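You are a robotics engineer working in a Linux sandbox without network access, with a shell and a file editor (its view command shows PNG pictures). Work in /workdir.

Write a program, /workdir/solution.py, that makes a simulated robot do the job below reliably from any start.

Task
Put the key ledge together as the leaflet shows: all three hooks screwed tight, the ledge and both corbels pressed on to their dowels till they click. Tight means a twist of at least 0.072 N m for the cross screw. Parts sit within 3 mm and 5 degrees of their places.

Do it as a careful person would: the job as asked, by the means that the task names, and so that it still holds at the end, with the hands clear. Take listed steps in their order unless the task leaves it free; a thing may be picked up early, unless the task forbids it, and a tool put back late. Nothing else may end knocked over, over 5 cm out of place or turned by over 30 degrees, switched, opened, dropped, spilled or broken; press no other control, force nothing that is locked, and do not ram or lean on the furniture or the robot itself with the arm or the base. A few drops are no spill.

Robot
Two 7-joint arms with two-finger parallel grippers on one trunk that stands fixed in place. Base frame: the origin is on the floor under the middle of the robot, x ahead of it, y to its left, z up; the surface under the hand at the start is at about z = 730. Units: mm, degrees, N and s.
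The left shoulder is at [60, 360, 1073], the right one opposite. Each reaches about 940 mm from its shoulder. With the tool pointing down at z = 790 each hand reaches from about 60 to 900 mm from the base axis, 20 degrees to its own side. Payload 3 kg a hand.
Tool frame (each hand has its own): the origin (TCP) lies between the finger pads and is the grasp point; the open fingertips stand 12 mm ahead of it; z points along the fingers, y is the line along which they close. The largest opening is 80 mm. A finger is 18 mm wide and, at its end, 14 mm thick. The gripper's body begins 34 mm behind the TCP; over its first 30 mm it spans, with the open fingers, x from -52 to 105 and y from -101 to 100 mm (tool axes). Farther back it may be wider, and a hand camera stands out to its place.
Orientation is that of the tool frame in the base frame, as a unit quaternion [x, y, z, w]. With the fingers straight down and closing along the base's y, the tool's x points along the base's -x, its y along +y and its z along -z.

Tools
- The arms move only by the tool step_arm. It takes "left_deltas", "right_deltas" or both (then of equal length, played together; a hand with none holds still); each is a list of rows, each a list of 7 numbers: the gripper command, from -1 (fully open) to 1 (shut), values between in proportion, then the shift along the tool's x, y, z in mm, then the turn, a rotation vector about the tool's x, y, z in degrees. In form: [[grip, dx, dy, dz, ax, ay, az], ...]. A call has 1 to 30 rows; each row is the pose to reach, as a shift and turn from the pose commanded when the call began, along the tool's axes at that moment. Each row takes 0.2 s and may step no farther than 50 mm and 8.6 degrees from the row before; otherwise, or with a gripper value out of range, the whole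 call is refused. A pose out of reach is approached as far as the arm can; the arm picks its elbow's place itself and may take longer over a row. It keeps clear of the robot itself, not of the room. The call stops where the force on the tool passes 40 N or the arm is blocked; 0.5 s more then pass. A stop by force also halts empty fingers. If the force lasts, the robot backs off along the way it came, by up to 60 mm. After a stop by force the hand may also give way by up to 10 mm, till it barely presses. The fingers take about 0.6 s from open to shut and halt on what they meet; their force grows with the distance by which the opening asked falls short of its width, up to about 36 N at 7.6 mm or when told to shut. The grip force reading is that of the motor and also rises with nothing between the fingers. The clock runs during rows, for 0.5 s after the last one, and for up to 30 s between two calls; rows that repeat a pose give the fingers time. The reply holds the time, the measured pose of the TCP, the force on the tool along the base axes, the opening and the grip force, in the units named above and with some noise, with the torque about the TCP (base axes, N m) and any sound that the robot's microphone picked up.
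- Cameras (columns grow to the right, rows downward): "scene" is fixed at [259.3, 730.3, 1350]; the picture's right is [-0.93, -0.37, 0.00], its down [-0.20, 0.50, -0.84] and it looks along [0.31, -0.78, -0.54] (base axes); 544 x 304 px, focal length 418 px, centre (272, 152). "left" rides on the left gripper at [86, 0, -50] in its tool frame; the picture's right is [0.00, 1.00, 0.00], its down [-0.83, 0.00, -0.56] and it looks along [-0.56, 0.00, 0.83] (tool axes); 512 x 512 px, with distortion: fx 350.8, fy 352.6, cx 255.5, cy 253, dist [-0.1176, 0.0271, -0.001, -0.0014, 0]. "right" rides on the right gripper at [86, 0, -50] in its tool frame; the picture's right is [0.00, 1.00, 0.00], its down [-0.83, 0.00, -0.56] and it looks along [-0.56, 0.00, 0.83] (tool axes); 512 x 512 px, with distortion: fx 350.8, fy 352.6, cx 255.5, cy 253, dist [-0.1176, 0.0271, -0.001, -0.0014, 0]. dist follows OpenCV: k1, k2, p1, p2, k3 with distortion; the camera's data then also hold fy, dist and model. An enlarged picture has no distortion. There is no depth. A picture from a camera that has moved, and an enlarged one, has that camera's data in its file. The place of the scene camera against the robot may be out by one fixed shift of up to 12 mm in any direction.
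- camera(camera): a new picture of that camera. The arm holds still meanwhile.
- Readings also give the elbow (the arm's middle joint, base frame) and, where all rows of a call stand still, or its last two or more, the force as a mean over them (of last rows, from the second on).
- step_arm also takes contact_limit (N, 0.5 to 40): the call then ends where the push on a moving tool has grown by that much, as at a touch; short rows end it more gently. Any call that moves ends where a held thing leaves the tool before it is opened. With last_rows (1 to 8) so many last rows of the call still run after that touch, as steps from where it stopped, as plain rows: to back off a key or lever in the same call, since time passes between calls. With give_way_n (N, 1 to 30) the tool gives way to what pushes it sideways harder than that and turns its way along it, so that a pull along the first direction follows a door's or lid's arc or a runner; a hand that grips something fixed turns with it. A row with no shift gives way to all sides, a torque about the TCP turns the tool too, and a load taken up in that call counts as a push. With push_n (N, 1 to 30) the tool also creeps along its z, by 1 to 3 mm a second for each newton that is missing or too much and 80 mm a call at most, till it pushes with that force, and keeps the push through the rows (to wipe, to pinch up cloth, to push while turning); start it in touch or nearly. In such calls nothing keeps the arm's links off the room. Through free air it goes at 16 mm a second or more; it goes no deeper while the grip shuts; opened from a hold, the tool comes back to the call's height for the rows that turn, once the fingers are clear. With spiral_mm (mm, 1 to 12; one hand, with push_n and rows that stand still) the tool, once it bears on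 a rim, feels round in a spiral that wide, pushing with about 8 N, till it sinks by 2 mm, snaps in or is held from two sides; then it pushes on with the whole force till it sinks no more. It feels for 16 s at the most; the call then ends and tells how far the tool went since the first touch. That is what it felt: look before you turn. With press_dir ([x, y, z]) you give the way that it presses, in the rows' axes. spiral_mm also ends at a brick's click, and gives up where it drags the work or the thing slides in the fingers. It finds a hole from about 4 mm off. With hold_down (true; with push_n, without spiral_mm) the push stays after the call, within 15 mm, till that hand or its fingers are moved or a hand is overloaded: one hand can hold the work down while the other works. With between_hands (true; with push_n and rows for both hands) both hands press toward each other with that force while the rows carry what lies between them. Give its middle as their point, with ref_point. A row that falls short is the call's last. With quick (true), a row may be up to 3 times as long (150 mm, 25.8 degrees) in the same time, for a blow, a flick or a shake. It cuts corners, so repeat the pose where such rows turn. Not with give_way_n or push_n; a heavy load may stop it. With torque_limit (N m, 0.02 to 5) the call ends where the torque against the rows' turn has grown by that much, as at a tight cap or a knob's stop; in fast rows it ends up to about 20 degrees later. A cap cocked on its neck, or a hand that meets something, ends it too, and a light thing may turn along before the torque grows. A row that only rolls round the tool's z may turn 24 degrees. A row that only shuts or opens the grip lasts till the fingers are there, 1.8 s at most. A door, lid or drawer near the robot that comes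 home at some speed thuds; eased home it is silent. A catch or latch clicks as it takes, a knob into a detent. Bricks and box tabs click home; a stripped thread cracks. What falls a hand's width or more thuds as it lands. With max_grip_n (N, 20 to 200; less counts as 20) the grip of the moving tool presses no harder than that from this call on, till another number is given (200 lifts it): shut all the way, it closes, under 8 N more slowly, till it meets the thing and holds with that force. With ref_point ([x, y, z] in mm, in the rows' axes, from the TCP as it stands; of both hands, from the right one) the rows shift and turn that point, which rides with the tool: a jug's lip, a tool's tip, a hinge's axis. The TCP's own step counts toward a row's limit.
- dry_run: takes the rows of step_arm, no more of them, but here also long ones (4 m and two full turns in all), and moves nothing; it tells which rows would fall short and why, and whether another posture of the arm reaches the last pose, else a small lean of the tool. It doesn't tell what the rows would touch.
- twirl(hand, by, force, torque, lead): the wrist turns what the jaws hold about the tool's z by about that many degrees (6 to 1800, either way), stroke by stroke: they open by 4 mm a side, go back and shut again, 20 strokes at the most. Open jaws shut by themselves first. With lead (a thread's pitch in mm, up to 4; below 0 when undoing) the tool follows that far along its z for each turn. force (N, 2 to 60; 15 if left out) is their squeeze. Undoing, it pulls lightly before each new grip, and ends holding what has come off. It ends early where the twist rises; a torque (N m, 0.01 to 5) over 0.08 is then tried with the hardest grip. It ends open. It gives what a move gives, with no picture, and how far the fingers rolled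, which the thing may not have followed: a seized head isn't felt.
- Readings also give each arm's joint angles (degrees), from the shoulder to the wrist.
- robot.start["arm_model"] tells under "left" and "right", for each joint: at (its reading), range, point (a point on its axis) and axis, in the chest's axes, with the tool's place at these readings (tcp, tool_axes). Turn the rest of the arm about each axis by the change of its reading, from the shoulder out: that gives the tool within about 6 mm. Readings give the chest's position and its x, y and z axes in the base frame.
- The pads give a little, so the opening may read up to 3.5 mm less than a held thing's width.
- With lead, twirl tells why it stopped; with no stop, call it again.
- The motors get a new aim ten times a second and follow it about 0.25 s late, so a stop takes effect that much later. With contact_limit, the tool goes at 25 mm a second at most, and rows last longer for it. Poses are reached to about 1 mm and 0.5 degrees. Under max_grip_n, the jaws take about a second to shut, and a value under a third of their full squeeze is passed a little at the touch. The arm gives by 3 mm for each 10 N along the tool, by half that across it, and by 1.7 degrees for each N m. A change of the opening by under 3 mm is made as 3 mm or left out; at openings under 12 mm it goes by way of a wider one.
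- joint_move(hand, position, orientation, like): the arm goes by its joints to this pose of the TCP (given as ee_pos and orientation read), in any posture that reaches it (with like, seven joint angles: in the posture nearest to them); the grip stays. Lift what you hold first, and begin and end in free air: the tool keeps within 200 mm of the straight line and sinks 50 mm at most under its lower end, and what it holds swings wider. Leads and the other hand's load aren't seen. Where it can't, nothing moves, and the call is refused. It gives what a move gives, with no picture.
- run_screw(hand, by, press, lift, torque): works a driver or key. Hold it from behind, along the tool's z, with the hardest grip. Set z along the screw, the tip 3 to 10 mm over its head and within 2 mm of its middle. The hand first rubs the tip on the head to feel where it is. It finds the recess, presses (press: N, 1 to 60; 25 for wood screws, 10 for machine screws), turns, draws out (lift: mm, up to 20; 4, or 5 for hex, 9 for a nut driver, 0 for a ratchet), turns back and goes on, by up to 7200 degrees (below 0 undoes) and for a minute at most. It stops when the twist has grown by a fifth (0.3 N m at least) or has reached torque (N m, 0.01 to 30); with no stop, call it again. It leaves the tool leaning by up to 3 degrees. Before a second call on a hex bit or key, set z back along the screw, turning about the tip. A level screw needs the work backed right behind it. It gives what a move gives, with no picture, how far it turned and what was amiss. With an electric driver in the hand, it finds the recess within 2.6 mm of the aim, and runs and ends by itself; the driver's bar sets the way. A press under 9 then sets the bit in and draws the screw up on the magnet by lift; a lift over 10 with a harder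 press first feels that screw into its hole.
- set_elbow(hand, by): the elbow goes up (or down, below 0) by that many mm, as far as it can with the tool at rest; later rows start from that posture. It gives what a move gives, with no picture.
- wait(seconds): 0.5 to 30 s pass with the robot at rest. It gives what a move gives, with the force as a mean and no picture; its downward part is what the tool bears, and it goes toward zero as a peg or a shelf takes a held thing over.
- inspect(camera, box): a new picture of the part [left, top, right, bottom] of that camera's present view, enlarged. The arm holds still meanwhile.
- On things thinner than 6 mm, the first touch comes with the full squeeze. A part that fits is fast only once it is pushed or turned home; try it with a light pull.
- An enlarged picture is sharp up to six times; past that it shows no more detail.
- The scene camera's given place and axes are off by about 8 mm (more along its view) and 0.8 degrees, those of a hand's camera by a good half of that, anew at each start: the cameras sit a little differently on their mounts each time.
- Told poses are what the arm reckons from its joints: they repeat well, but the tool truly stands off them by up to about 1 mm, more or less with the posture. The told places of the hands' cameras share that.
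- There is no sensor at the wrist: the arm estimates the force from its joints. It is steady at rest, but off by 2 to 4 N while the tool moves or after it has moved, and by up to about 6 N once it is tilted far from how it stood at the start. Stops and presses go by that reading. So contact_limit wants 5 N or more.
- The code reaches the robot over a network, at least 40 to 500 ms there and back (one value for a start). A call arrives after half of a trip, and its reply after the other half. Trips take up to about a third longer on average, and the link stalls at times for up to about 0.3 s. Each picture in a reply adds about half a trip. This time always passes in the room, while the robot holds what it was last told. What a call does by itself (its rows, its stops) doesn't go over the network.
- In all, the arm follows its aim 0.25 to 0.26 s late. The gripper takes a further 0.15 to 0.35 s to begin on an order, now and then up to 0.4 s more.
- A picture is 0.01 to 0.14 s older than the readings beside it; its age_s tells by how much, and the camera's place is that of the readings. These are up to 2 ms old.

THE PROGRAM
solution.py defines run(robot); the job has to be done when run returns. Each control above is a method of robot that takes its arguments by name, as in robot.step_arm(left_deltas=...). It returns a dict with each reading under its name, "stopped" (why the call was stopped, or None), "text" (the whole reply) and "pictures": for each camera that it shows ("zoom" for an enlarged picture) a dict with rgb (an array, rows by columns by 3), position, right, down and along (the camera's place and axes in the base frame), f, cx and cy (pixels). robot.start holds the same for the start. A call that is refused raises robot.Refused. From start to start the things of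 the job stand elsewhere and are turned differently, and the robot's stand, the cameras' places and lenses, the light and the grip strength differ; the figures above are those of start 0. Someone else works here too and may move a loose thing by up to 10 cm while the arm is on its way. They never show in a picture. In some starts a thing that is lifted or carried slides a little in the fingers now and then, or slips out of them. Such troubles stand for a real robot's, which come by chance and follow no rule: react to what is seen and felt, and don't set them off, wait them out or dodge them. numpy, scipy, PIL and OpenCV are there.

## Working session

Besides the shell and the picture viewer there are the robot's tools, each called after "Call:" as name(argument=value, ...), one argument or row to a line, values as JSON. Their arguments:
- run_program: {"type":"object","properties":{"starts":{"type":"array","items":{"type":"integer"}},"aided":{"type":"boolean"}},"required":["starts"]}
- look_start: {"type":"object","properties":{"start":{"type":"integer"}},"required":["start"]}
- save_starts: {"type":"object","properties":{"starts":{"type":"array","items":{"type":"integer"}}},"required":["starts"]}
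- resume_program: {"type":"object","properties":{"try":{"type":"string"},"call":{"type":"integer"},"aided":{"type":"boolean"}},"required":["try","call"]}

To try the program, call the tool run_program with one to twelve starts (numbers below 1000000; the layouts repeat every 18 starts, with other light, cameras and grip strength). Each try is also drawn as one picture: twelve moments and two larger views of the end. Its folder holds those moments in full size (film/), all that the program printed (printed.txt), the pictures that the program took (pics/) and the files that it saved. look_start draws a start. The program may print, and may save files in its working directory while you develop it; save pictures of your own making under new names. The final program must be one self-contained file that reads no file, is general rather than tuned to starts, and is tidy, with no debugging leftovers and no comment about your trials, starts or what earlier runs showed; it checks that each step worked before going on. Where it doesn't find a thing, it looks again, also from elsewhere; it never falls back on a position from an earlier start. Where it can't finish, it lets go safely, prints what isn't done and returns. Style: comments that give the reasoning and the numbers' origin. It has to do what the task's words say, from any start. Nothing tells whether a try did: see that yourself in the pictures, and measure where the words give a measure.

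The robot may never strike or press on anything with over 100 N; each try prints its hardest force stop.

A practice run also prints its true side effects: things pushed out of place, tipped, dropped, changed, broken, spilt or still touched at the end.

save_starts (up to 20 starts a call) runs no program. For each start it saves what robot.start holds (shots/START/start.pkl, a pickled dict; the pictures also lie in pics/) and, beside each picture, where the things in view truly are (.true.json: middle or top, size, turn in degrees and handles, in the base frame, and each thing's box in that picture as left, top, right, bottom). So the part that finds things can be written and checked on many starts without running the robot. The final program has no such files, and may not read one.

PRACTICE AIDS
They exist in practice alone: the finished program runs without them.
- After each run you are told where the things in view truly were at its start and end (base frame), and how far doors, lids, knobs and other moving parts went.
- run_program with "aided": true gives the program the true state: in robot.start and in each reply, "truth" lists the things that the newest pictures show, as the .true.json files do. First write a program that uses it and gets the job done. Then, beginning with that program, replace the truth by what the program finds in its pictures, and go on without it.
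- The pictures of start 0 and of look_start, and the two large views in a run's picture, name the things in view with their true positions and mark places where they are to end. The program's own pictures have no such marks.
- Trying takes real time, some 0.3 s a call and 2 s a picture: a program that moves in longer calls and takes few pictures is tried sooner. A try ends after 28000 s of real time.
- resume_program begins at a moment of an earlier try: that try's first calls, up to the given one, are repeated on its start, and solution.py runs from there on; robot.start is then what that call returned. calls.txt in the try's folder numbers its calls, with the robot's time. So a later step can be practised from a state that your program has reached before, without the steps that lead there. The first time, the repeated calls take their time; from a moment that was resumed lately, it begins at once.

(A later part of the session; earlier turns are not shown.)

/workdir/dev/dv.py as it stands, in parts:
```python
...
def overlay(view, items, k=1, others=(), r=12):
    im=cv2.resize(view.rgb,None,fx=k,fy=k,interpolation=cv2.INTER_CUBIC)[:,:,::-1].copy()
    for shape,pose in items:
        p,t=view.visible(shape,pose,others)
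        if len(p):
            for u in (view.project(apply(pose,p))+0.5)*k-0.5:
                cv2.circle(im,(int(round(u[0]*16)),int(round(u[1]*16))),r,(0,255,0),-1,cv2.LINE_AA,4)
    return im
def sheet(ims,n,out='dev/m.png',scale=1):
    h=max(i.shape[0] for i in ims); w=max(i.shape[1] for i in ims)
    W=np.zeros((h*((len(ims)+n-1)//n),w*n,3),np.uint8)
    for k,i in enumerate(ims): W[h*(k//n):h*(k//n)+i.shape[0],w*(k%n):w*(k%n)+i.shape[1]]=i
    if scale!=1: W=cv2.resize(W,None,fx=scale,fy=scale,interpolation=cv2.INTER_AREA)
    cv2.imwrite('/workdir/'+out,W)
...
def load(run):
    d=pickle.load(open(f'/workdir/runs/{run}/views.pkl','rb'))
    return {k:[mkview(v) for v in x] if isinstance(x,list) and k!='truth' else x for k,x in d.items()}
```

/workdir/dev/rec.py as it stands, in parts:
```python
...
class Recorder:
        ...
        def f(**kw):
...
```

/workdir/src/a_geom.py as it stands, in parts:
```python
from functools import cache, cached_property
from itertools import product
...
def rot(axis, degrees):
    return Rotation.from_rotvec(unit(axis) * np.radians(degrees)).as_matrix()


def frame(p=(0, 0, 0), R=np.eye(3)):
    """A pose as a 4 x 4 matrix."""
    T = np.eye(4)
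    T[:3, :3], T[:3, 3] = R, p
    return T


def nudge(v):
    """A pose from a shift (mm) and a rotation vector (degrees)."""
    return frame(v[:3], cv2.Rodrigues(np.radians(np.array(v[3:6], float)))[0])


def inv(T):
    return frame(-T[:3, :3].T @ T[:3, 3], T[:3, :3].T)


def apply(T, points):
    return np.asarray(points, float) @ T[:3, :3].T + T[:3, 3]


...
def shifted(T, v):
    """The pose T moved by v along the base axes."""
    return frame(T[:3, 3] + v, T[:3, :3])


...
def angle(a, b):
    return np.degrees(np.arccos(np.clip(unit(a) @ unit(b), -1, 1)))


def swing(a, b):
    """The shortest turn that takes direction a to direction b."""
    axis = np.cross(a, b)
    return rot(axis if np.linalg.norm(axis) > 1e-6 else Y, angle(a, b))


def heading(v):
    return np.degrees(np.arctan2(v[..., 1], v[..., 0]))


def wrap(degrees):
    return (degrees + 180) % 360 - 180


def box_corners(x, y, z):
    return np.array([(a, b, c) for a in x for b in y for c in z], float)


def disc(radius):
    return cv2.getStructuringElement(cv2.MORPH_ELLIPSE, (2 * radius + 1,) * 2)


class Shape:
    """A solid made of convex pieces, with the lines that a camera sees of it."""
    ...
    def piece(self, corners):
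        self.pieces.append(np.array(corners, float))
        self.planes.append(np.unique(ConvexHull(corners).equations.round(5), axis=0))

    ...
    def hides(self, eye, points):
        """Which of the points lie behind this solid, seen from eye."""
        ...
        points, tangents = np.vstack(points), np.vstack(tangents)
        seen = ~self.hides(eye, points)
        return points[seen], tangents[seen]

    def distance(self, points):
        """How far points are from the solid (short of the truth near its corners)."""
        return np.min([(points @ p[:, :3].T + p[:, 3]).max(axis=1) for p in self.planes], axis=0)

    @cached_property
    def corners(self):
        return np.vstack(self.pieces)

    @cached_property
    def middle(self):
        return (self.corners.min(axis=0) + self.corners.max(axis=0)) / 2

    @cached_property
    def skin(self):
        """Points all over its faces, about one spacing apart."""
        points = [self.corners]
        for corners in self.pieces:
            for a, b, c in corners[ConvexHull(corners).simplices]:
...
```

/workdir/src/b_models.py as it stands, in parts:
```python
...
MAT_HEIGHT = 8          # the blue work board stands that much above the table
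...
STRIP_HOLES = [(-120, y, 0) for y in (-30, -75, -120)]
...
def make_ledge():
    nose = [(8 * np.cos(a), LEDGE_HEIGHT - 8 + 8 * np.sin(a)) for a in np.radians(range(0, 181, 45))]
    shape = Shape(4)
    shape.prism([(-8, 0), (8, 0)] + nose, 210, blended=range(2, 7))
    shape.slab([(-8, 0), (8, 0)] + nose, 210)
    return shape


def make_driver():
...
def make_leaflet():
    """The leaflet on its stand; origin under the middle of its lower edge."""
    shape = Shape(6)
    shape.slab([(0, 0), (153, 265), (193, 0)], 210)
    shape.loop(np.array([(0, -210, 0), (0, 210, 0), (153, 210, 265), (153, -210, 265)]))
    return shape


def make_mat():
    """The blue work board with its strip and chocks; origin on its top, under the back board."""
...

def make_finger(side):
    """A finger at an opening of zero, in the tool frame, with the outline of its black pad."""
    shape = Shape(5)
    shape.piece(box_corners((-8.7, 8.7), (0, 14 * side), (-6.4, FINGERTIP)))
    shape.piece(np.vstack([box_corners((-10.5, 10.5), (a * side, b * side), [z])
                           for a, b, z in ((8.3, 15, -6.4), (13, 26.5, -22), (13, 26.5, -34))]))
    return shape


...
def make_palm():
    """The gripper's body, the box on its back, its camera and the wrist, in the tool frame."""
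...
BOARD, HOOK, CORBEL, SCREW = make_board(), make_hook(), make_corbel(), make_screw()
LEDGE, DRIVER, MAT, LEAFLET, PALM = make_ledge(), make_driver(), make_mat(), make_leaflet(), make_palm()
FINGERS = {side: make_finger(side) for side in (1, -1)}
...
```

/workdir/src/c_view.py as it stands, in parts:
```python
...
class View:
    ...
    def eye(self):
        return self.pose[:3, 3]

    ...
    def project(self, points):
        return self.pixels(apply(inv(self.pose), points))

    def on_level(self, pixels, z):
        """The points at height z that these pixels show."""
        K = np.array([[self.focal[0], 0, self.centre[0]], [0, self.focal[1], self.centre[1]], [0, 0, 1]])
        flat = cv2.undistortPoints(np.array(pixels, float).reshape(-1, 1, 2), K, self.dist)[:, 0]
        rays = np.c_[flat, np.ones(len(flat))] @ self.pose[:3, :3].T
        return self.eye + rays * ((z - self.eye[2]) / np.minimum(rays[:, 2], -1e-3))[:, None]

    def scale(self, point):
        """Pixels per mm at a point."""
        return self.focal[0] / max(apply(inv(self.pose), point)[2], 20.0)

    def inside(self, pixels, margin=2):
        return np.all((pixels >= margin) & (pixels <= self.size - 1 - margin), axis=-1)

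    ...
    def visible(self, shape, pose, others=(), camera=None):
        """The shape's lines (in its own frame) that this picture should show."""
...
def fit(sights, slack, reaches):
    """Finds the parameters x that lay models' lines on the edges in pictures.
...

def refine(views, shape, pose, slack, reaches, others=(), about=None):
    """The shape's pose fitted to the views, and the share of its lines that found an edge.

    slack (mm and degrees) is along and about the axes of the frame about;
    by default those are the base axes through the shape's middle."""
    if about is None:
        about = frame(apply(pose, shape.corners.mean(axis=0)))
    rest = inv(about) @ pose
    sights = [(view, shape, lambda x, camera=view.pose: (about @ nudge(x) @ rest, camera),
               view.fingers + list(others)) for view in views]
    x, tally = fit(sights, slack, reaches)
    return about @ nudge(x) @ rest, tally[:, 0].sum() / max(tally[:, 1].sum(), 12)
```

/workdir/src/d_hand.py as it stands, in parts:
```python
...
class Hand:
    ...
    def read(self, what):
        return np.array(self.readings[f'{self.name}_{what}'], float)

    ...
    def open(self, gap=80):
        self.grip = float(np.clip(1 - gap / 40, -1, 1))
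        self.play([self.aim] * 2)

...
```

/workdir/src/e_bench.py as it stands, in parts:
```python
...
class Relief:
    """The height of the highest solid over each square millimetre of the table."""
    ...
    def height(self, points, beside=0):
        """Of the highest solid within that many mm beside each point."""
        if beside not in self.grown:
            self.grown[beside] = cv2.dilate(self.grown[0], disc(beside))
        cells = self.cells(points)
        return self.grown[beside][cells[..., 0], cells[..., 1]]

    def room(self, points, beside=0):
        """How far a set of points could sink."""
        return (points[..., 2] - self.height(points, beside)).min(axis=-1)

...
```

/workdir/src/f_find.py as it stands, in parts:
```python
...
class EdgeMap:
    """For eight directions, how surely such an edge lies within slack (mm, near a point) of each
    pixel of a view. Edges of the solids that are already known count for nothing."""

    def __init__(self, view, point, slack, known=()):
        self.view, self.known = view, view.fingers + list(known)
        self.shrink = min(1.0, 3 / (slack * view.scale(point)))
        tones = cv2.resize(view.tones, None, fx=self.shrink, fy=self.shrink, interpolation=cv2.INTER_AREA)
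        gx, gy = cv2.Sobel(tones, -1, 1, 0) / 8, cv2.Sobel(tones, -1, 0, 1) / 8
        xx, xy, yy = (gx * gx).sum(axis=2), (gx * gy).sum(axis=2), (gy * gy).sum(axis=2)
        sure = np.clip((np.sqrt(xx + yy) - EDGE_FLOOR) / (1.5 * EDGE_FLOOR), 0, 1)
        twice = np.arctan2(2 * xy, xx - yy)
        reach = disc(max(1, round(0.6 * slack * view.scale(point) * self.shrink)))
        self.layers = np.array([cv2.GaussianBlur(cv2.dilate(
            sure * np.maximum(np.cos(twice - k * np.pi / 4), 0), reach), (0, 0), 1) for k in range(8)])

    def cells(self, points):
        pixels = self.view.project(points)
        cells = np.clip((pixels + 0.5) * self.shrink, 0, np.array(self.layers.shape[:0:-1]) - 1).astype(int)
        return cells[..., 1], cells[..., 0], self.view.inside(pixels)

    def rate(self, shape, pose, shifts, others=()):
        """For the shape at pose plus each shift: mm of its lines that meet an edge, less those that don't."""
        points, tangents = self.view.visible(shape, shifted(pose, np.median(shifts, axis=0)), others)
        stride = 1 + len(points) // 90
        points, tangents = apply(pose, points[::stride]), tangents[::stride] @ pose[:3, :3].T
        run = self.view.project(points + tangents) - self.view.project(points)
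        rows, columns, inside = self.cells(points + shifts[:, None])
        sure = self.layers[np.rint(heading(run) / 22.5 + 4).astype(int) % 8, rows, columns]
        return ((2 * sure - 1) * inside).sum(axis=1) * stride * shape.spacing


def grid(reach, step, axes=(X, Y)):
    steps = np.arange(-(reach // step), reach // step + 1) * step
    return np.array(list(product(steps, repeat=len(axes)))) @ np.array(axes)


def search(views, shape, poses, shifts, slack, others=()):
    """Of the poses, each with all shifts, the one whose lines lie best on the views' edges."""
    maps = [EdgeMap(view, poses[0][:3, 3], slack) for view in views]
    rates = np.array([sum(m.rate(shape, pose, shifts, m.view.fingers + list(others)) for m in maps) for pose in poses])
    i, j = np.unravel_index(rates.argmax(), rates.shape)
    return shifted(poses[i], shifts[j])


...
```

View /workdir/dev/m.png

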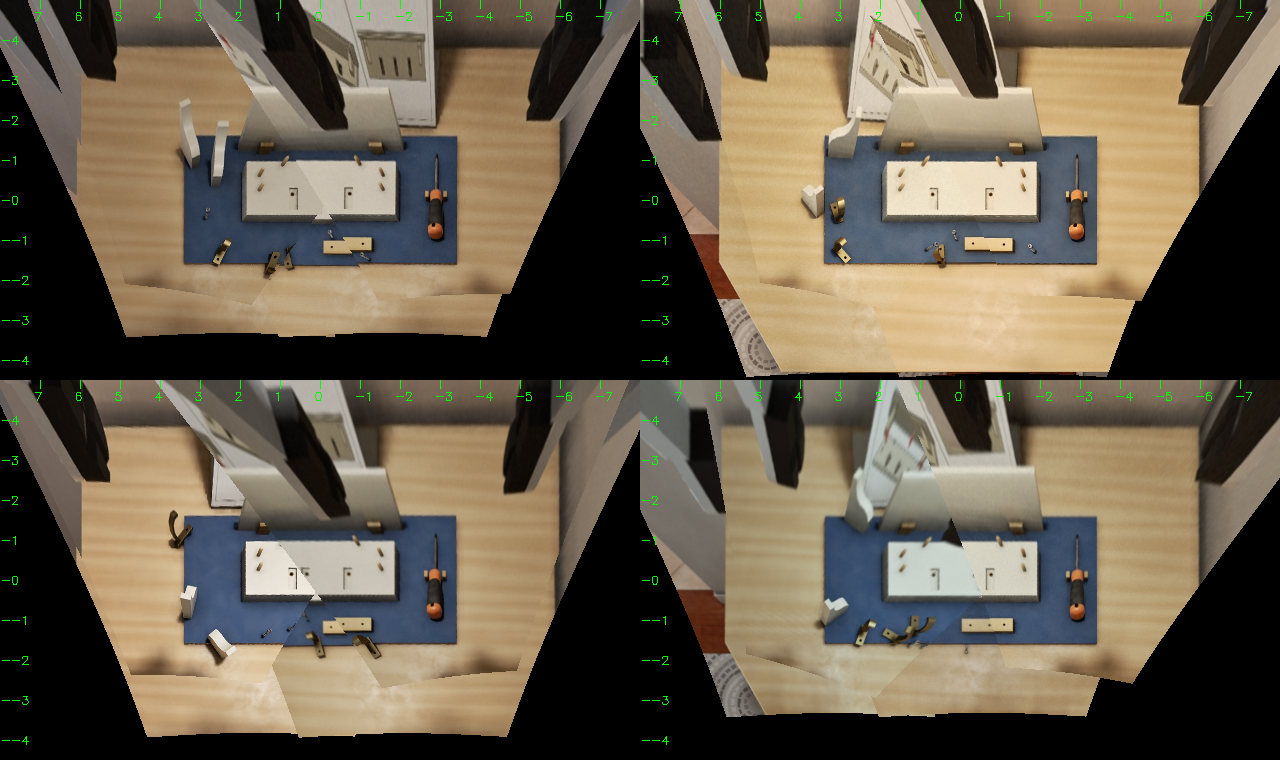

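```bash
cd /workdir; python3 - <<'EOF'
p='src/b_models.py'; s=open(p).read()
s=s.replace('''def make_finger(side):''','''def make_walls():
    """The walls behind the table and on its right, in the mat's frame."""
    shape = Shape()
    shape.piece(box_corners((385, 480), (-700, 600), (-MAT_HEIGHT, 1500)))
    shape.piece(box_corners((-500, 385), (-700, -600), (-MAT_HEIGHT, 1500)))
    return shape


def make_finger(side):''')
s=s.replace("LEDGE, DRIVER, MAT, LEAFLET, PALM = make_ledge(), make_driver(), make_mat(), make_leaflet(), make_palm()","LEDGE, DRIVER, MAT, LEAFLET = make_ledge(), make_driver(), make_mat(), make_leaflet()\nWALLS, PALM = make_walls(), make_palm()")
s+='''

# A pinch is a point of a part, the line along which the fingers close there, the
# part's width, and how much less it is liked than the best one.
Pinch = namedtuple('Pinch', 'point axis width cost')
# Rests are the directions (in the part's frame) that can point down when it lies still,
# the first as it is mounted. A turned part looks the same after any turn about its z.
Kind = namedtuple('Kind', 'name shape turned rests pinches')

HOOKS = Kind('hook', HOOK, False, ((0, 0, -1), (0, 1, 0.06), (0, -1, 0.06), (-1, 0, 0.02), (0.8, 0, 0.6)), (
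    Pinch((-16, 0, 15.5), (0, 1, 0), 14, 0), Pinch((-19, 0, 24), (0, 1, 0), 14, 0.5),
    Pinch((-13, 0, 34), (0, 1, 0), 14, 1.5), Pinch((6, 0, 2), (0, 1, 0), 18, 1.5),
    *(Pinch((-9, y, 20.3), (0, 0, 1), 41, 1) for y in (-3, 3))))
CORBELS = Kind('corbel', CORBEL, False,
               ((0, 0, -1), (0, 1, 0), (0, -1, 0), (1, 0, 0), (-0.546, 0, 0.838), (-1, 0, 0)), (
    Pinch((0, 0, 26), (0, 1, 0), 20, 0), Pinch((5, 0, 14), (0, 1, 0), 20, 1), Pinch((20, 0, 34), (0, 1, 0), 20, 2),
    *(Pinch((0, y, 13), (1, 0, 0), 60, 1) for y in (-5, 5))))
SCREWS = Kind('screw', SCREW, True, ((0, 0, -1), (1, 0, -0.116), (0, 0, 1)), (Pinch((0, 0, 19.4), (0, 1, 0), 9, 0),))
LEDGES = Kind('ledge', LEDGE, False, ((0, 0, -1), (1, 0, 0)), (
    *(Pinch((0, y, z), (1, 0, 0), 16, (y / 35) ** 2 + (z - 50) / 10) for y in range(-75, 76, 15) for z in (50, 56)),))
DRIVERS = Kind('screwdriver', DRIVER, True, ((1, 0, 0.06),), (
    Pinch((0, 0, -25), (0, 1, 0), 26, 0), Pinch((0, 0, -68), (0, 1, 0), 33, 0)))


def resting(rest, yaw):
    return rot(Z, yaw) @ swing(np.array(rest, float), -Z)
'''
open(p,'w').write(s)
p='src/a_geom.py'; s=open(p).read()
s=s.replace("from functools import","from collections import namedtuple\nfrom functools import")
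s=s.replace('''    @cached_property
    def skin(self):''','''    @cached_property
    def size(self):
        return np.ptp(self.corners, axis=0).max()

    @cached_property
    def skin(self):''')
open(p,'w').write(s)
p='src/c_view.py'; s=open(p).read()
s=s.replace('''    """The shape's pose fitted to the views, and the share of its lines that found an edge.
''','''    """The shape's pose fitted to the views, the share of its lines that found an edge, and their length.
''')
s=s.replace("about = frame(apply(pose, shape.corners.mean(axis=0)))","about = frame(apply(pose, shape.middle))")
s=s.replace("    return about @ nudge(x) @ rest, tally[:, 0].sum() / max(tally[:, 1].sum(), 12)","    found, lines = tally.sum(axis=0)\n    return Fit(about @ nudge(x) @ rest, found / max(lines, 12), lines * shape.spacing)")
s=s.replace('''def refine(views''','''Fit = namedtuple('Fit', 'pose share length')


def refine(views''')
open(p,'w').write(s)

p='src/f_find.py'; s=open(p).read()
s=s.replace('''    """For eight directions, how surely such an edge lies within slack (mm, near a point) of each
    pixel of a view. Edges of the solids that are already known count for nothing."""

    def __init__(self, view, point, slack, known=()):
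        self.view, self.known = view, view.fingers + list(known)
''','''    """For eight directions, how surely such an edge lies within slack (mm, near a point) of
    each pixel of a view. The lines of known solids are left out."""

    def __init__(self, view, point, slack, known=()):
        self.view = view
''')
s=s.replace('''        twice = np.arctan2(2 * xy, xx - yy)
''','''        twice = np.arctan2(2 * xy, xx - yy)
        for shape, pose in known:
            points, tangents = view.visible(shape, pose)
            ends = [self.cells(apply(pose, points + k * shape.spacing * tangents))[1::-1] for k in (-0.5, 0.5)]
            cv2.polylines(sure, list(np.transpose(ends, (2, 0, 1)).astype(np.int32)), False, 0, 4)
''')
s+='''

def covered(view, solids):
    """The pixels that show these solids."""
    mask = np.zeros(view.rgb.shape[:2], np.uint8)
    for shape, pose in solids:
        for corners in shape.pieces:
            near = apply(inv(view.pose) @ pose, np.vstack([corners, shape.points[shape.distance(shape.points) < -9]]))
            near = near[near[:, 2] > 5]
            if len(near) > 2:
                cv2.fillConvexPoly(mask, cv2.convexHull(view.pixels(near).clip(-3e3, 3e3).astype(np.int32)), 1)
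    return cv2.dilate(mask, disc(3)).astype(bool)


def guesses(kind, spot, ground):
    """Ways in which a part may rest with its middle over a spot: flat, or tipped down a step in the ground."""
    around = grid(30, 3)
    slope = np.linalg.lstsq(around[:, :2], ground.height(spot + around) - ground.height(spot + around).mean(),
                            rcond=None)[0]
    tips = [np.eye(3)]
    if np.linalg.norm(slope) > 0.05 and not kind.turned:
        tips.append(rot(np.cross(np.r_[slope, 0], Z), 16))
    step = min(20, 700 / kind.shape.size)
    for rest in kind.rests:
        standing = kind.turned and abs(rest[2]) == 1
        for yaw, tip in product([0] if standing else np.arange(0, 360, step), tips):
            R = tip @ resting(rest, yaw)
            yield frame(spot - R @ kind.shape.middle, R)


def identify(maps, kind, spot, ground, others):
    """The best fit of a kind of part somewhere about a spot."""
    shape, views = kind.shape, [m.view for m in maps]
    reach = min(0.5 * shape.size, 12 + 0.25 * shape.size)
    shifts, rated = grid(reach, max(2.5, reach / 8)), []
    for pose in guesses(kind, spot, ground):
        feet = apply(pose, shape.skin[::7])
        feet = np.vstack([apply(pose, shape.corners), feet])
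        feet = feet[np.argsort(feet[:, 2])[:70]]
        settled = shifts - np.outer(ground.room(feet + shifts[:, None]), Z)
        rates = sum(m.rate(shape, pose, settled, others) for m in maps)
        rated.append((rates.max(), shifted(pose, settled[rates.argmax()])))
    rated.sort(key=lambda pair: -pair[0])
    fits = [refine(views, shape, pose, [3, 3, 1.5, 4, 4, 4], [4, 3, 2, 1.5, 1.2], others) for _, pose in rated[:4]]
    return max(fits, key=worth)


def worth(found):
    """Of fits that match equally well, the one that explains more is the better."""
    return (found.share - 0.45) * found.length


def find_parts(views, wanted, ground, flat, tall, area):
    """Looks for the wanted kinds of part (a list) on the area (points); gives (kind, pose) pairs.

    A loose part shows as a spot where edges of several directions meet in all views, and which
    none of the known solids explains. Things may lie on the flat ones; the tall ones hide them."""
    wanted, tall, found = list(wanted), list(tall), []
    area = area * (1, 1, 0) + np.outer(ground.height(area) + 12, Z)
    maps = [EdgeMap(view, view.on_level(view.centre, area[0, 2])[0], 3.5, flat) for view in views]
    busy, hidden = [], []
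    for m in maps:
        rows, columns, inside = m.cells(area)
        crossing = np.minimum(m.layers[:4], m.layers[4:]).max(axis=0)
        busy.append(cv2.GaussianBlur(crossing, (0, 0), 2)[rows, columns])
        hidden.append(~inside | behind(m.view, m.view.fingers + tall, area))
    busy, hidden = np.array(busy), np.array(hidden)
    open_spots = np.ones(len(area), bool)
    for _ in range(2 * len(wanted) + 6):
        activity = (busy * ~hidden).sum(axis=0) / ((~hidden).sum(axis=0) + 0.5) * open_spots
        n = activity.argmax()
        if not wanted or activity[n] < 0.12:
            break
        spot = area[n]
        best = sorted((m for m, h in zip(maps, hidden) if not h[n]), key=lambda m: -m.view.scale(spot))[:4]
        others = [(shape, pose) for shape, pose in flat + tall
                  if any(shape.hides(apply(inv(pose), m.view.eye), apply(inv(pose), spot + grid(20, 10) - 8 * Z)).any()
                         for m in best)]
        fits = [(identify(best, kind, spot, ground, others), kind) for kind in {k.name: k for k in wanted}.values()]
        match, kind = max(fits, key=lambda pair: worth(pair[0]))
        DEBUG(spot, activity[n], fits)
        open_spots &= np.linalg.norm(area - spot, axis=1) > 10
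        if match.share > 0.55 and all(shape.distance(apply(inv(pose) @ match.pose, kind.shape.skin)).min() > -2.5
                                      for shape, pose in tall):
            found.append((kind, match.pose))
            wanted.remove(kind)
            tall.append((kind.shape, match.pose))
            hidden |= np.array([behind(m.view, tall[-1:], area) for m in maps])
            open_spots &= kind.shape.distance(apply(inv(match.pose), area)) > 7
    return found
'''
a=s.index('def covered(view'); b=s.index('def guesses(')
s=s[:a]+'''def behind(view, solids, points):
    """Which of the points fall, in the picture, on these solids or just beside them."""
    mask = np.zeros(view.rgb.shape[:2], np.uint8)
    for shape, pose in solids:
        outlines = [shape.skin] if len(shape.pieces) == 1 else shape.pieces
        for local in (apply(inv(view.pose) @ pose, outline) for outline in outlines):
            local = local[local[:, 2] > 0.7 * np.hypot(local[:, 0], local[:, 1])]
            if len(local) > 2:
                cv2.fillConvexPoly(mask, cv2.convexHull(view.pixels(local).astype(np.int32)), 1)
    pixels = np.clip(view.project(points), 0, view.size - 1).astype(int)
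    return cv2.dilate(mask, disc(4))[pixels[:, 1], pixels[:, 0]] > 0


'''+s[b:]
open(p,'w').write(s)
EOF
cat > dev/k8.py <<'EOF'
exec(open('dev/dv.py').read())
import time
VERB=len(sys.argv)<4
def DEBUG(spot,a,fits):
    if VERB: print('   ',spot.round(),round(float(a),2),[(k.name,round(f.share,2),round(worth(f))) for f,k in fits])
ims=[]
for s in map(int,sys.argv[1:]):
    d=load(f'022_start{s}'); B=d['leftboard']; views=d['left']+d['right']; t0=time.process_time()
    mat,sh,_=refine(views,MAT,B,[3,3,1,.01,.01,.3],[5,3,2,1.5],[(BOARD,B)]); o=f'mat {(inv(B)@mat)[:3,3]} {sh:.2f}'
    wide=d['first']+d['left'][:4]+d['right'][:4]
    for v,h in zip(d['first'],('left','right')): v.mount=d[h][0].mount
    ledge=refine(views,LEDGE,mat@frame((120,0,0)),[2,8,1,.1,1,.5],[8,5,3,2,1.5],[(BOARD,B),(MAT,mat)]); o+=f' ledge {ledge.pose[:3,3]} {ledge.share:.2f}'
    p=search(d['right'][:4],DRIVER,[mat@frame((-3,-290,12),resting(DRIVERS.rests[0],180+a)) for a in range(-9,10,3)],grid(30,3),3.5)
    p=search(d['right'][:4],DRIVER,[mat@frame((-3,-290,12),resting(DRIVERS.rests[0],a)) for a in range(-9,10,3)],grid(30,3),3.5)
    drv=refine(d['right'][:4],DRIVER,p,[3,3,2,1,1,2],[4,3,2,1.5],[(MAT,mat)]); o+=f' driver {(inv(mat)@drv.pose)[:3,3]} {drv.pose[:3,2]} {drv.share:.2f}'
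    p=search(wide,LEAFLET,[mat@frame((185,0,-8),rot(Z,a)) for a in range(-6,7,2)],np.array([(x,y,0) for x in range(-30,50,4) for y in range(-200,200,4)]),5,[(LEDGE,ledge.pose)])
    leaf=refine(wide,LEAFLET,p,[4,4,.5,.1,.1,1],[6,4,3,2],[(LEDGE,ledge.pose)]); t=[t for t in d['truth'] if t['name']=='leaflet'][0]
    o+=f' leaflet {apply(leaf.pose,(96.5,0,133))-t["centre"]} {heading(leaf.pose[:,0])-90-t["yaw"]:.1f} {leaf.share:.2f}'
    print(s,o,round(time.process_time()-t0,1))
    ground=Relief(mat[2,3]-8,[(MAT,mat),(BOARD,B)],apply(mat,STRIP_HOLES))
    area=apply(mat,np.mgrid[-300:260:3,-450:480:3,0:1].reshape(3,-1).T)
    found=find_parts(views,[HOOKS]*3+[CORBELS]*2+[SCREWS]*3,ground,[(MAT,mat),(BOARD,B)],[(LEDGE,ledge.pose),(DRIVER,drv.pose),(LEAFLET,leaf.pose)],area)
    o=''
    for k,p in found:
        c=apply(p,k.shape.middle); T=[t for t in d['truth'] if t['name'].split()[-1]==k.name]; t=min(T,key=lambda t:np.linalg.norm(c-t['centre']))
        o+=f' {k.name[0]}{(c-t["centre"]).round()}y{wrap(heading(p[:,0])-90-t["yaw"]):.0f}t{angle(p[:3,2],Z)-t["tilt"]:.0f}'
    print('  ',len(found),o,round(time.process_time()-t0,1))
    if VERB: ims+=[overlay(v,[(k.shape,p) for k,p in found],1,r=8) for v in (d['left'][0],d['left'][2],d['right'][2])]
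if ims: sheet(ims,3)
EOF
timeout 300 python3 dev/k8.py 0 10
```

```text
0 mat [ 0.44 -0.32 -0.21] 0.58 ledge [764.82 -34.54 738.5 ] 0.80 driver [  -5.27 -290.66   13.28] [ 1.   -0.01 -0.06] 0.76 leaflet [ 0.95  0.46 -0.44] 0.1 0.61 1.3Traceback (most recent call last):
  File "/workdir/dev/k8.py", line 22, in <module>
    found=find_parts(views,[HOOKS]*3+[CORBELS]*2+[SCREWS]*3,ground,[(MAT,mat),(BOARD,B)],[(LEDGE,ledge.pose),(DRIVER,drv.pose),(LEAFLET,leaf.pose)],area)
  File "/workdir/src/f_find.py", line 139, in find_parts
    maps = [EdgeMap(view, view.on_level(view.centre, area[0, 2])[0], 3.5, flat) for view in views]
            ~~~~~~~^^^^^^^^^^^^^^^^^^^^^^^^^^^^^^^^^^^^^^^^^^^^^^^^^^^^^^^^^^^^
  File "/workdir/src/f_find.py", line 19, in __init__
    ends = [self.cells(apply(pose, points + k * shape.spacing * tangents))[1::-1] for k in (-0.5, 0.5)]
            ~~~~~~~~~~^^^^^^^^^^^^^^^^^^^^^^^^^^^^^^^^^^^^^^^^^^^^^^^^^^^^
  File "/workdir/src/f_find.py", line 27, in cells
    cells = np.clip((pixels + 0.5) * self.shrink, 0, np.array(self.layers.shape[:0:-1]) - 1).astype(int)
                                                              ^^^^^^^^^^^
AttributeError: 'EdgeMap' object has no attribute 'layers'
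```

```bash
cd /workdir; python3 - <<'EOF'
p='src/f_find.py'; s=open(p).read()
s=s.replace("np.array(self.layers.shape[:0:-1]) - 1","self.size - 1").replace("        gx, gy = cv2.Sobel","        self.size = np.array(tones.shape[1::-1])\n        gx, gy = cv2.Sobel")
open(p,'w').write(s)
EOF
timeout 300 python3 dev/k8.py 0 10
```

```text
0 mat [ 0.44 -0.32 -0.21] 0.58 ledge [764.82 -34.54 738.5 ] 0.80 driver [  -5.27 -290.66   13.28] [ 1.   -0.01 -0.06] 0.76 leaflet [ 0.95  0.46 -0.44] 0.1 0.61 1.4
    [555. -64. 750.] 0.79 [('hook', np.float64(0.27), -244), ('corbel', np.float64(0.2), -324), ('screw', np.float64(0.75), 122)]
    [594. 251. 750.] 0.74 [('hook', np.float64(0.24), -191), ('corbel', np.float64(0.27), -153), ('screw', np.float64(0.81), 116)]
    [516.  44. 750.] 0.72 [('hook', np.float64(0.73), 388), ('corbel', np.float64(0.37), -64), ('screw', np.float64(0.49), 21)]
    [522. 221. 750.] 0.71 [('hook', np.float64(0.85), 643), ('corbel', np.float64(0.25), -283), ('screw', np.float64(0.39), -25)]
    [ 495. -163.  750.] 0.67 [('hook', np.float64(0.36), -102), ('corbel', np.float64(0.23), -146), ('screw', np.float64(0.57), 45)]
    [459.  89. 742.] 0.66 [('hook', np.float64(0.7), 406), ('corbel', np.float64(0.33), -177)]
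    [759. 182. 750.] 0.61 [('corbel', np.float64(0.9), 140)]
    [672. 221. 750.] 0.57 [('corbel', np.float64(0.96), 508)]
    [ 753. -250.  750.] 0.57 [('corbel', np.float64(0.81), 150)]
    [ 816. -316.  742.] 0.54 [('corbel', np.float64(0.65), 35)]
    [ 765. -253.  750.] 0.52 [('corbel', np.float64(0.78), 88)]
    [711. 290. 750.] 0.52 [('corbel', np.float64(0.94), 642)]
   8  s[ 0. -0.  1.]y96t1 s[ 0. -0.  1.]y89t0 h[ 0. -1.  1.]y0t0 h[-0. -0.  0.]y-1t0 s[-2. -1.  0.]y-96t179 h[-0. -0.  0.]y1t-1 c[-0. -1.  0.]y0t1 c[-0. -0.  0.]y1t0 39.9
10 mat [-0.09  0.35 -0.89] 0.62 ledge [ 764.81 -132.75  738.65] 0.93 driver [  -4.21 -290.12   12.17] [ 1.   -0.   -0.06] 0.73 leaflet [-2.42 -0.16  0.5 ] 0.0 0.84 1.3
    [474. -40. 742.] 0.71 [('hook', np.float64(0.25), -257), ('corbel', np.float64(0.26), -197), ('screw', np.float64(0.53), 29)]
    [486.  -4. 750.] 0.7 [('hook', np.float64(0.32), -200), ('corbel', np.float64(0.3), -204), ('screw', np.float64(0.59), 56)]
    [498.  23. 750.] 0.68 [('hook', np.float64(0.69), 265), ('corbel', np.float64(0.32), -121), ('screw', np.float64(0.35), -35)]
    [750.  77. 750.] 0.68 [('hook', np.float64(0.51), 14), ('corbel', np.float64(0.44), -2), ('screw', np.float64(0.53), 9)]
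    [519. 110. 750.] 0.65 [('hook', np.float64(0.76), 467), ('corbel', np.float64(0.29), -210), ('screw', np.float64(0.43), -8)]
    [504. -13. 750.] 0.65 [('hook', np.float64(0.84), 614), ('corbel', np.float64(0.27), -272), ('screw', np.float64(0.37), -39)]
    [ 468. -151.  742.] 0.62 [('corbel', np.float64(0.24), -225), ('screw', np.float64(0.58), 55)]
    [756.  98. 750.] 0.6 [('corbel', np.float64(0.84), 358), ('screw', np.float64(0.47), 6)]
    [ 759. -352.  750.] 0.54 [('corbel', np.float64(0.7), 145), ('screw', np.float64(0.66), 51)]
    [756.  86. 750.] 0.53 [('corbel', np.float64(0.38), -54), ('screw', np.float64(0.55), 20)]
    [513.  59. 750.] 0.53 [('corbel', np.float64(0.55), 18), ('screw', np.float64(0.6), 6)]
    [534. 221. 742.] 0.51 [('corbel', np.float64(0.36), -115), ('screw', np.float64(0.29), -61)]
    [531. 206. 750.] 0.47 [('corbel', np.float64(0.88), 677), ('screw', np.float64(0.37), -32)]
    [ 618. -406.  750.] 0.45 [('screw', np.float64(0.55), 4)]
    [816. 131. 742.] 0.43 [('screw', np.float64(0.62), 8)]
    [ 648. -430.  750.] 0.43 [('screw', np.float64(0.84), 24)]
    [804. 125. 742.] 0.42 [('screw', np.float64(0.51), 3)]
    [ 540. -442.  750.] 0.42 [('screw', np.float64(0.48), 7)]
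    [531.  -4. 750.] 0.4 [('screw', np.float64(0.58), 6)]
   8  s[-1. -1.  1.]y-108t8 h[ 1. -0.  1.]y-0t1 h[-0. -0.  1.]y0t0 h[ 0. -0.  1.]y0t0 s[ 0. -1.  0.]y154t-2 c[-0. -0.  0.]y-0t0 c[ 0. -0.  1.]y-1t0 s[39. 11.  8.]y-108t1 49.4
```

```bash
cd /workdir; python3 - <<'EOF'
p='src/f_find.py'; s=open(p).read()
a=s.index('    def rate(self'); b=s.index('def grid(')
s=s[:a]+'''    def rate(self, shape, pose, shifts, others=()):
        """For the shape at pose plus each shift: mm of its lines that meet an edge, less those that don't."""
        middle = shifts[len(shifts) // 2]
        pose, shifts = shifted(pose, middle), shifts - middle
        points, tangents = self.view.visible(shape, pose, others)
        stride = 1 + len(points) // 80
        points, tangents = apply(pose, points[::stride]), tangents[::stride] @ pose[:3, :3].T
        at = self.view.project(points)
        layer = np.rint(heading(self.view.project(points + tangents) - at) / 22.5 + 4).astype(int) % 8
        if np.abs(shifts).max() > 30:
            at = self.view.project(points + shifts[:, None])
        else:  # a short shift moves all of the shape alike in the picture
            centre = apply(pose, shape.middle)
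            at = at + (self.view.project(centre + shifts) - self.view.project(centre))[:, None]
        return (2 * self.look_up(self.layers, at, layer) - 1).sum(axis=1) * stride * shape.spacing

    def look_up(self, layers, pixels, layer):
        cells = ((pixels + 0.5) * self.shrink).astype(int)
        return layers[layer, np.clip(cells[..., 1], 0, self.size[1] - 1), np.clip(cells[..., 0], 0, self.size[0] - 1)]


'''+s[b:]
a=s.index('    def cells(self, points):'); b=s.index('    def rate(self')
s=s[:a]+s[b:]
s=s.replace('''            ends = [self.cells(apply(pose, points + k * shape.spacing * tangents))[1::-1] for k in (-0.5, 0.5)]
            cv2.polylines(sure, list(np.transpose(ends, (2, 0, 1)).astype(np.int32)), False, 0, 4)
''','''            ends = np.stack([apply(pose, points + k * shape.spacing * tangents) for k in (-0.5, 0.5)], axis=1)
            cv2.polylines(sure, list(np.rint(view.project(ends) * self.shrink).astype(np.int32)), False, 0, 4)
''')
s=s.replace('''(0, 0), 1) for k in range(8)])
''','''(0, 0), 1) for k in range(8)])
        self.layers[:, [0, -1]] = self.layers[:, :, [0, -1]] = 0.5  # what lies outside tells nothing
''')
a=s.index('def behind(view')
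s=s[:a]+'''def covered(view, solids):
    """The pixels that show these solids or lie just beside them."""
    mask = np.zeros(view.rgb.shape[:2], np.uint8)
    for shape, pose in solids:
        outlines = [shape.skin] if len(shape.pieces) == 1 else shape.pieces
        for local in (apply(inv(view.pose) @ pose, outline) for outline in outlines):
            local = local[local[:, 2] > 0.7 * np.hypot(local[:, 0], local[:, 1])]
            if len(local) > 2:
                cv2.fillConvexPoly(mask, cv2.convexHull(view.pixels(local).astype(np.int32)), 1)
    return cv2.dilate(mask, disc(6))


def guesses(kind, rests, spot, ground):
    """Ways in which a part may rest with its middle over a spot: flat, or tipped down a step in the ground."""
    around = grid(30, 3)
    heights = ground.height(spot + around)
    slope = np.linalg.lstsq(around[:, :2], heights - heights.mean(), rcond=None)[0]
    tips = [np.eye(3)]
    if np.linalg.norm(slope) > 0.05:
        tips.append(rot(np.cross(Z, np.r_[-slope, 0]), 16))
    for rest in rests:
        standing = kind.turned and abs(rest[2]) == 1
        yaws = np.arange(0, 360, min(20, 750 / kind.shape.size))
        for yaw, tip in [(0, tips[0])] if standing else product(yaws, tips):
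            R = tip @ resting(rest, yaw)
            yield frame(spot - R @ kind.shape.middle, R)


def identify(maps, kind, rests, spot, ground, others):
    """The best fit of a kind of part somewhere about a spot."""
    shape, views = kind.shape, [m.view for m in maps]
    reach = min(0.5 * shape.size, 12 + 0.3 * shape.size)
    shifts, rated = grid(reach, max(2, reach / 8)), []
    for pose in guesses(kind, rests, spot, ground):
        feet = apply(pose, np.vstack([shape.corners[::1 + len(shape.corners) // 80], shape.skin[::11]]))
        feet = feet[np.argsort(feet[:, 2])[:60]]
        settled = shifts - np.outer(ground.room(feet + shifts[:, None]), Z)
        rates = sum(m.rate(shape, pose, settled) for m in maps)
        rated.append((rates.max(), shifted(pose, settled[rates.argmax()])))
    rated.sort(key=lambda pair: -pair[0])
    sharp = max(0.5, 1.6 / max(view.scale(spot) for view in views))
    return max((refine(views, shape, pose, [3, 3, 1.5, 4, 4, 4], np.geomspace(min(4, reach / 4), sharp, 6), others)
                for _, pose in rated[:6 if kind.turned else 3]), key=worth)


def worth(match):
    """Of fits that match equally well, the one that explains more is the better."""
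    return (match.share - 0.45) * match.length


def convincing(kind, match):
    return match.share > 0.62 and worth(match) > (25 if kind is SCREWS else 150)


def classify(maps, kinds, spot, ground, solids):
    """The kind of part that best explains the edges about a spot, and its fit."""
    probes = spot + grid(20, 10) - 8 * Z
    others = [(shape, pose) for shape, pose in solids
              if any(shape.hides(apply(inv(pose), m.view.eye), apply(inv(pose), probes)).any() for m in maps)]
    offers = []
    for rests in (slice(1), slice(1, None)):  # most parts stand upright
        for kind in kinds:
            chosen = kind.rests[rests] if kind is not SCREWS else kind.rests * (not rests.start)
            if chosen:
                offers.append((kind, identify(maps, kind, chosen, spot, ground, others)))
        kind, match = max(offers, key=lambda offer: worth(offer[1]))
        if convincing(kind, match) and match.share > 0.7:
            break
    DEBUG(spot, offers)
    return kind, match


def find_parts(views, wanted, area, ground, flat, tall, closer):
    """Looks for the wanted kinds of part (a list) on the area (points); yields (kind, pose) pairs.

    A loose part shows as a spot where edges of several directions meet in all views, and which
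    none of the known solids explains. Things may lie on the flat ones; the tall ones hide them.
    closer(spot) gives enlarged views of a spot that these don't show well enough."""
    wanted, tall = list(wanted), list(tall)
    area = area * (1, 1, 0) + np.outer(ground.height(area) + 12, Z)
    maps = [EdgeMap(view, view.on_level(view.centre, area[0, 2])[0], 3.5, flat) for view in views]
    crossings = [np.minimum(m.layers[:4], m.layers[4:]).max(axis=0) for m in maps]
    pixels = [view.project(area) for view in views]
    untried, changed = np.ones(len(area), bool), True
    for _ in range(2 * len(wanted) + 5):
        if changed:
            busy, seen = np.zeros((2, len(maps), len(area)), np.float32)
            for k, (m, crossing, at) in enumerate(zip(maps, crossings, pixels)):
                free = 1 - cv2.resize(covered(m.view, m.view.fingers + tall), m.size.tolist())
                seen[k] = m.view.inside(at, 6) * m.look_up(free[None], at, 0)
                busy[k] = m.look_up(cv2.GaussianBlur(crossing * free, (0, 0), 2)[None], at, 0)
            activity, changed = (busy * seen).sum(axis=0) / (seen.sum(axis=0) + 0.7), False
        n = (activity * untried).argmax()
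        if not wanted or activity[n] * untried[n] < 0.15:
            return
        spot, distance = area[n], np.linalg.norm((area - area[n])[:, :2], axis=1)
        untried &= distance > 12
        # The big parts keep the ring round their busiest spot busy as well; a screw doesn't.
        ring = activity[(distance > 14) & (distance < 35)]
        kinds = [kind for kind in dict.fromkeys(wanted) if kind is SCREWS or ring.max() > 0.15]
        DEBUG(spot, activity[n], ring.max(), ring.mean())
        if not kinds:
            continue
        best = sorted((m for m, shows in zip(maps, seen) if shows[n]), key=lambda m: -m.view.scale(spot))[:4]
        kind, match = classify(best, kinds, spot, ground, flat + tall)
        if kind is SCREWS or not convincing(kind, match):
            if match.share < 0.42:
                continue
            spot = apply(match.pose, kind.shape.middle)
            close = [EdgeMap(view, spot, 1.5 if kind is SCREWS else 3) for view in closer(spot, kind)]
            kind, match = classify(close or best, [kind], spot, ground, flat + tall)
        skin = apply(match.pose, kind.shape.skin)
        if convincing(kind, match) and all(shape.distance(apply(inv(pose), skin)).min() > -3 for shape, pose in tall):
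            yield kind, match.pose
            wanted.remove(kind)
            tall.append((kind.shape, match.pose))
            untried &= kind.shape.distance(apply(inv(match.pose), area)) > 6
            changed = True
'''
open(p,'w').write(s)
p='dev/k8.py'; s=open(p).read()
s=s.replace('''def DEBUG(spot,a,fits):
    if VERB: print('   ',spot.round(),round(float(a),2),[(k.name,round(f.share,2),round(worth(f))) for f,k in fits])''','''def DEBUG(spot,*a):
    if VERB: print('   ',spot.round(),*([f'{k.name} {f.share:.2f} {worth(f):.0f}' for k,f in a[0]] if len(a)==1 else np.round(a,2)),end='\\n' if len(a)==1 else '')''')
s=s.replace("found=find_parts(views,[HOOKS]*3+[CORBELS]*2+[SCREWS]*3,ground,[(MAT,mat),(BOARD,B)],[(LEDGE,ledge.pose),(DRIVER,drv.pose),(LEAFLET,leaf.pose)],area)","found=list(find_parts(views,[HOOKS]*3+[CORBELS]*2+[SCREWS]*3,area,ground,[(MAT,mat),(BOARD,B)],[(LEDGE,ledge.pose),(DRIVER,drv.pose),(LEAFLET,leaf.pose)],lambda s,k:[]))")
s=s.replace("for s in map(int","convincing=lambda kind,m: (m.share>0.5 and worth(m)>15) if kind is SCREWS else (m.share>.62 and worth(m)>150)\nfor s in map(int")
open(p,'w').write(s)
EOF
(timeout 280 python3 dev/k8.py 2 5 6 8 9 > dev/o1.txt 2>&1 &  timeout 280 python3 dev/k8.py 12 14 15 17 0 >dev/o2.txt 2>&1; wait; cat dev/o1.txt dev/o2.txt); timeout 200 python3 dev/k8.py 10
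```

```text
2 mat [ 0.2   0.15 -0.75] 0.68 ledge [764.78  17.41 738.47] 0.95 driver [  -4.12 -290.5    11.93] [ 1.   -0.   -0.06] 0.76 leaflet [1.44 1.53 0.83] 0.9 0.70 1.2
   8  s[0. 0. 1.]y51t0 h[ 1. -0.  1.]y3t-1 s[-1.  1.  2.]y174t1 h[-0. -1. -0.]y3t0 h[-1.  0.  1.]y1t0 s[-0.  1.  0.]y-99t1 c[-0.  0.  1.]y0t1 c[-0. -0.  1.]y1t-1 11.3
5 mat [ 0.05 -0.24 -0.94] 0.70 ledge [765.4  -82.57 738.49] 0.94 driver [  -4.15 -290.3    12.  ] [ 1.   -0.   -0.06] 0.77 leaflet [-1.36 -0.27  0.45] -0.7 0.88 1.1
   8  s[1. 0. 1.]y-126t0 h[1. 0. 0.]y-1t1 s[1. 0. 0.]y142t2 h[1. 0. 1.]y0t0 s[1. 0. 1.]y-37t1 c[0. 0. 0.]y-0t1 h[-0.  1.  1.]y1t0 c[1. 0. 0.]y-1t0 19.4
6 mat [ 0.07 -0.05 -0.88] 0.66 ledge [ 764.63 -133.97  737.95] 0.92 driver [  -4.29 -289.97   11.51] [ 1.   -0.01 -0.06] 0.77 leaflet [-2.56 -1.46  0.44] 0.1 0.94 1.0
   8  s[-0. -0.  1.]y7t0 s[-0. -1.  1.]y-160t0 h[-0. -1.  1.]y0t0 h[-0. -1.  1.]y-0t0 s[-0. -0.  0.]y-130t3 c[-0. -1. -0.]y150t-1 c[-0. -1.  1.]y0t0 h[-0. -1.  0.]y-0t0 10.7
8 mat [ 0.43  0.15 -0.1 ] 0.67 ledge [764.37 -32.9  738.13] 0.86 driver [  -4.22 -290.22   12.09] [ 1.   -0.   -0.06] 0.79 leaflet [-4.72  0.66 -0.47] -1.0 0.71 1.1
   8  s[-0.  1.  1.]y-126t2 s[0. 0. 1.]y-36t1 h[-0.  0.  1.]y-0t0 h[0. 0. 1.]y-0t0 s[-1.  7. -9.]y127t86 c[-1. -0. -1.]y-160t-1 h[-0. -0.  1.]y-0t0 c[-1.  0. -0.]y1t0 15.3
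9 mat [ 0.15 -0.24 -0.73] 0.70 ledge [865.19 -82.84 738.48] 0.94 driver [  -4.2  -290.46   11.77] [ 1.   -0.01 -0.06] 0.78 leaflet [-2.05 -0.78 -0.09] -0.5 0.44 1.0
   8  s[1. 0. 1.]y-53t0 s[0. 0. 1.]y157t1 s[1. 0. 1.]y-50t0 h[0. 0. 1.]y-1t0 c[-0.  1.  1.]y-0t0 h[ 0. -0.  0.]y0t0 h[ 1. -0.  0.]y1t0 c[-0.  0.  1.]y-0t1 8.6
12 mat [ 0.55  0.23 -0.31] 0.67 ledge [ 764.96 -133.04  738.57] 0.93 driver [  -4.07 -290.15   12.51] [ 1.   -0.   -0.06] 0.75 leaflet [ 9.93 -3.45 -0.42] -0.8 0.59 1.1
   8  s[0. 0. 0.]y-17t1 s[1. 1. 1.]y133t1 h[ 0. -0. -0.]y0t0 h[ 0. -0. -0.]y-0t0 h[0. 0. 0.]y-1t0 s[-2. -1. -1.]y142t4 c[ 1. -0. -0.]y-0t1 c[-0. -1. -0.]y1t1 9.4
14 mat [ 0.58 -0.34 -0.96] 0.67 ledge [815.13  16.64 738.76] 0.96 driver [  -4.15 -290.23   12.07] [ 1.   -0.01 -0.06] 0.79 leaflet [-11.45  -1.99   0.28] -3.2 0.57 1.2
   8  s[-0. -0.  1.]y-165t1 s[ 0. -0.  1.]y-17t1 h[ 0. -1. -0.]y180t-0 s[-0. -0. -0.]y10t2 h[ 0. -1.  0.]y-1t0 h[ 1. -1.  0.]y2t-1 c[-0. -1.  0.]y0t0 c[-293.  151.   -9.]y-103t0 15.2
15 mat [ 0.29  0.18 -0.4 ] 0.68 ledge [814.9   17.27 738.66] 0.95 driver [  -4.37 -290.14   12.14] [ 1.   -0.   -0.06] 0.68 leaflet [-1.63 -0.6   1.21] 0.1 0.91 1.1
   8  s[0. 0. 1.]y-41t0 s[0. 0. 1.]y21t1 s[-0. -0.  1.]y-133t0 h[ 0. -0.  1.]y1t0 c[-0. -0.  1.]y1t0 h[-0.  0.  0.]y3t0 h[ 0. -0. -0.]y3t-1 c[-0.  0.  0.]y-1t0 10.2
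17 mat [-0.24  0.21 -0.71] 0.64 ledge [814.46  17.55 738.02] 0.92 driver [  -4.07 -289.94   11.62] [ 1.   -0.   -0.06] 0.76 leaflet [1.87 1.05 1.58] -0.0 0.71 1.1
   8  s[-0.  0.  1.]y-47t1 h[-0.  1. -0.]y-179t-0 h[-0.  0.  1.]y-0t1 h[-0.  0.  0.]y0t0 c[0. 0. 1.]y0t0 s[-0.  0.  1.]y-79t0 s[-0. -0. -0.]y-89t1 c[-0.  0.  1.]y-0t0 11.8
0 mat [ 0.44 -0.32 -0.21] 0.58 ledge [764.82 -34.54 738.5 ] 0.80 driver [  -5.27 -290.66   13.28] [ 1.   -0.01 -0.06] 0.76 leaflet [-0.57 -2.26  0.17] -0.5 0.51 1.0
   8  s[ 1. -1.  1.]y96t1 s[-0. -0.  1.]y89t1 h[-0. -0.  0.]y-0t0 h[-0. -0.  1.]y-1t1 s[ 0. -1.  2.]y84t1 h[-0. -1.  1.]y-0t0 c[-0. -1.  0.]y0t1 c[-0. -0.  0.]y1t1 18.4
10 mat [-0.09  0.35 -0.89] 0.62 ledge [ 764.81 -132.75  738.65] 0.93 driver [  -4.21 -290.12   12.17] [ 1.   -0.   -0.06] 0.73 leaflet [-2.57 -0.21  0.36] -0.1 0.79 1.1
    [474. -40. 742.] 0.69 0.62 0.15    [474. -40. 742.] hook 0.29 -192 corbel 0.29 -161 screw 0.53 30 hook 0.27 -229 corbel 0.27 -191
    [475. -37. 741.] screw 0.42 -14
    [486.  -4. 750.] 0.68 0.66 0.31    [486.  -4. 750.] hook 0.36 -139 corbel 0.28 -143 screw 0.46 3 hook 0.32 -165 corbel 0.26 -252
    [480.  -6. 741.] screw 0.50 21
    [498.  23. 750.] 0.67 0.62 0.28    [498.  23. 750.] hook 0.68 252 corbel 0.31 -143 screw 0.39 -26 hook 0.30 -175 corbel 0.32 -128
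    [ 468. -151.  742.] 0.61 0.25 0.07    [ 468. -151.  742.] hook 0.29 -214 corbel 0.25 -240 screw 0.57 50 hook 0.21 -288 corbel 0.19 -276
    [ 473. -152.  734.] screw 0.63 76
    [522. 122. 750.] 0.6 0.54 0.22    [522. 122. 750.] hook 0.75 449 corbel 0.29 -228 screw 0.41 -15
    [504. -13. 750.] 0.59 0.55 0.21    [504. -13. 750.] hook 0.85 618 corbel 0.26 -290 screw 0.38 -32
    [753. 113. 750.] 0.53 0.44 0.17    [753. 113. 750.] corbel 0.88 555 screw 0.35 -43
    [570. 158. 750.] 0.45 0.34 0.1    [570. 158. 750.] corbel 0.86 538 screw 0.37 -38
    [ 582. -331.  750.] 0.38 0.26 0.07    [ 582. -331.  750.] screw 0.31 -42
    [486. -37. 750.] 0.37 0.52 0.07    [486. -37. 750.] screw 0.49 15
    [475. -37. 742.] screw 0.48 12
    [531. 221. 742.] 0.34 0.23 0.03    [531. 221. 742.] screw 0.32 -28
    [585.  68. 750.] 0.32 0.2 0.04    [585.  68. 750.] screw 0.31 -42
    [477. -28. 742.] 0.32 0.59 0.07    [477. -28. 742.] screw 0.63 53
    [477. -38. 743.] screw 0.65 65
   8  s[-1. -2. -0.]y-108t4 h[ 1. -0.  1.]y-0t1 s[ 0. -0.  1.]y154t1 h[-0. -0.  1.]y-0t0 h[ 0. -0.  1.]y0t0 c[-0. -0.  0.]y-1t0 c[ 0. -0.  1.]y-0t0 s[-3.  0. -0.]y140t175 20.4
```

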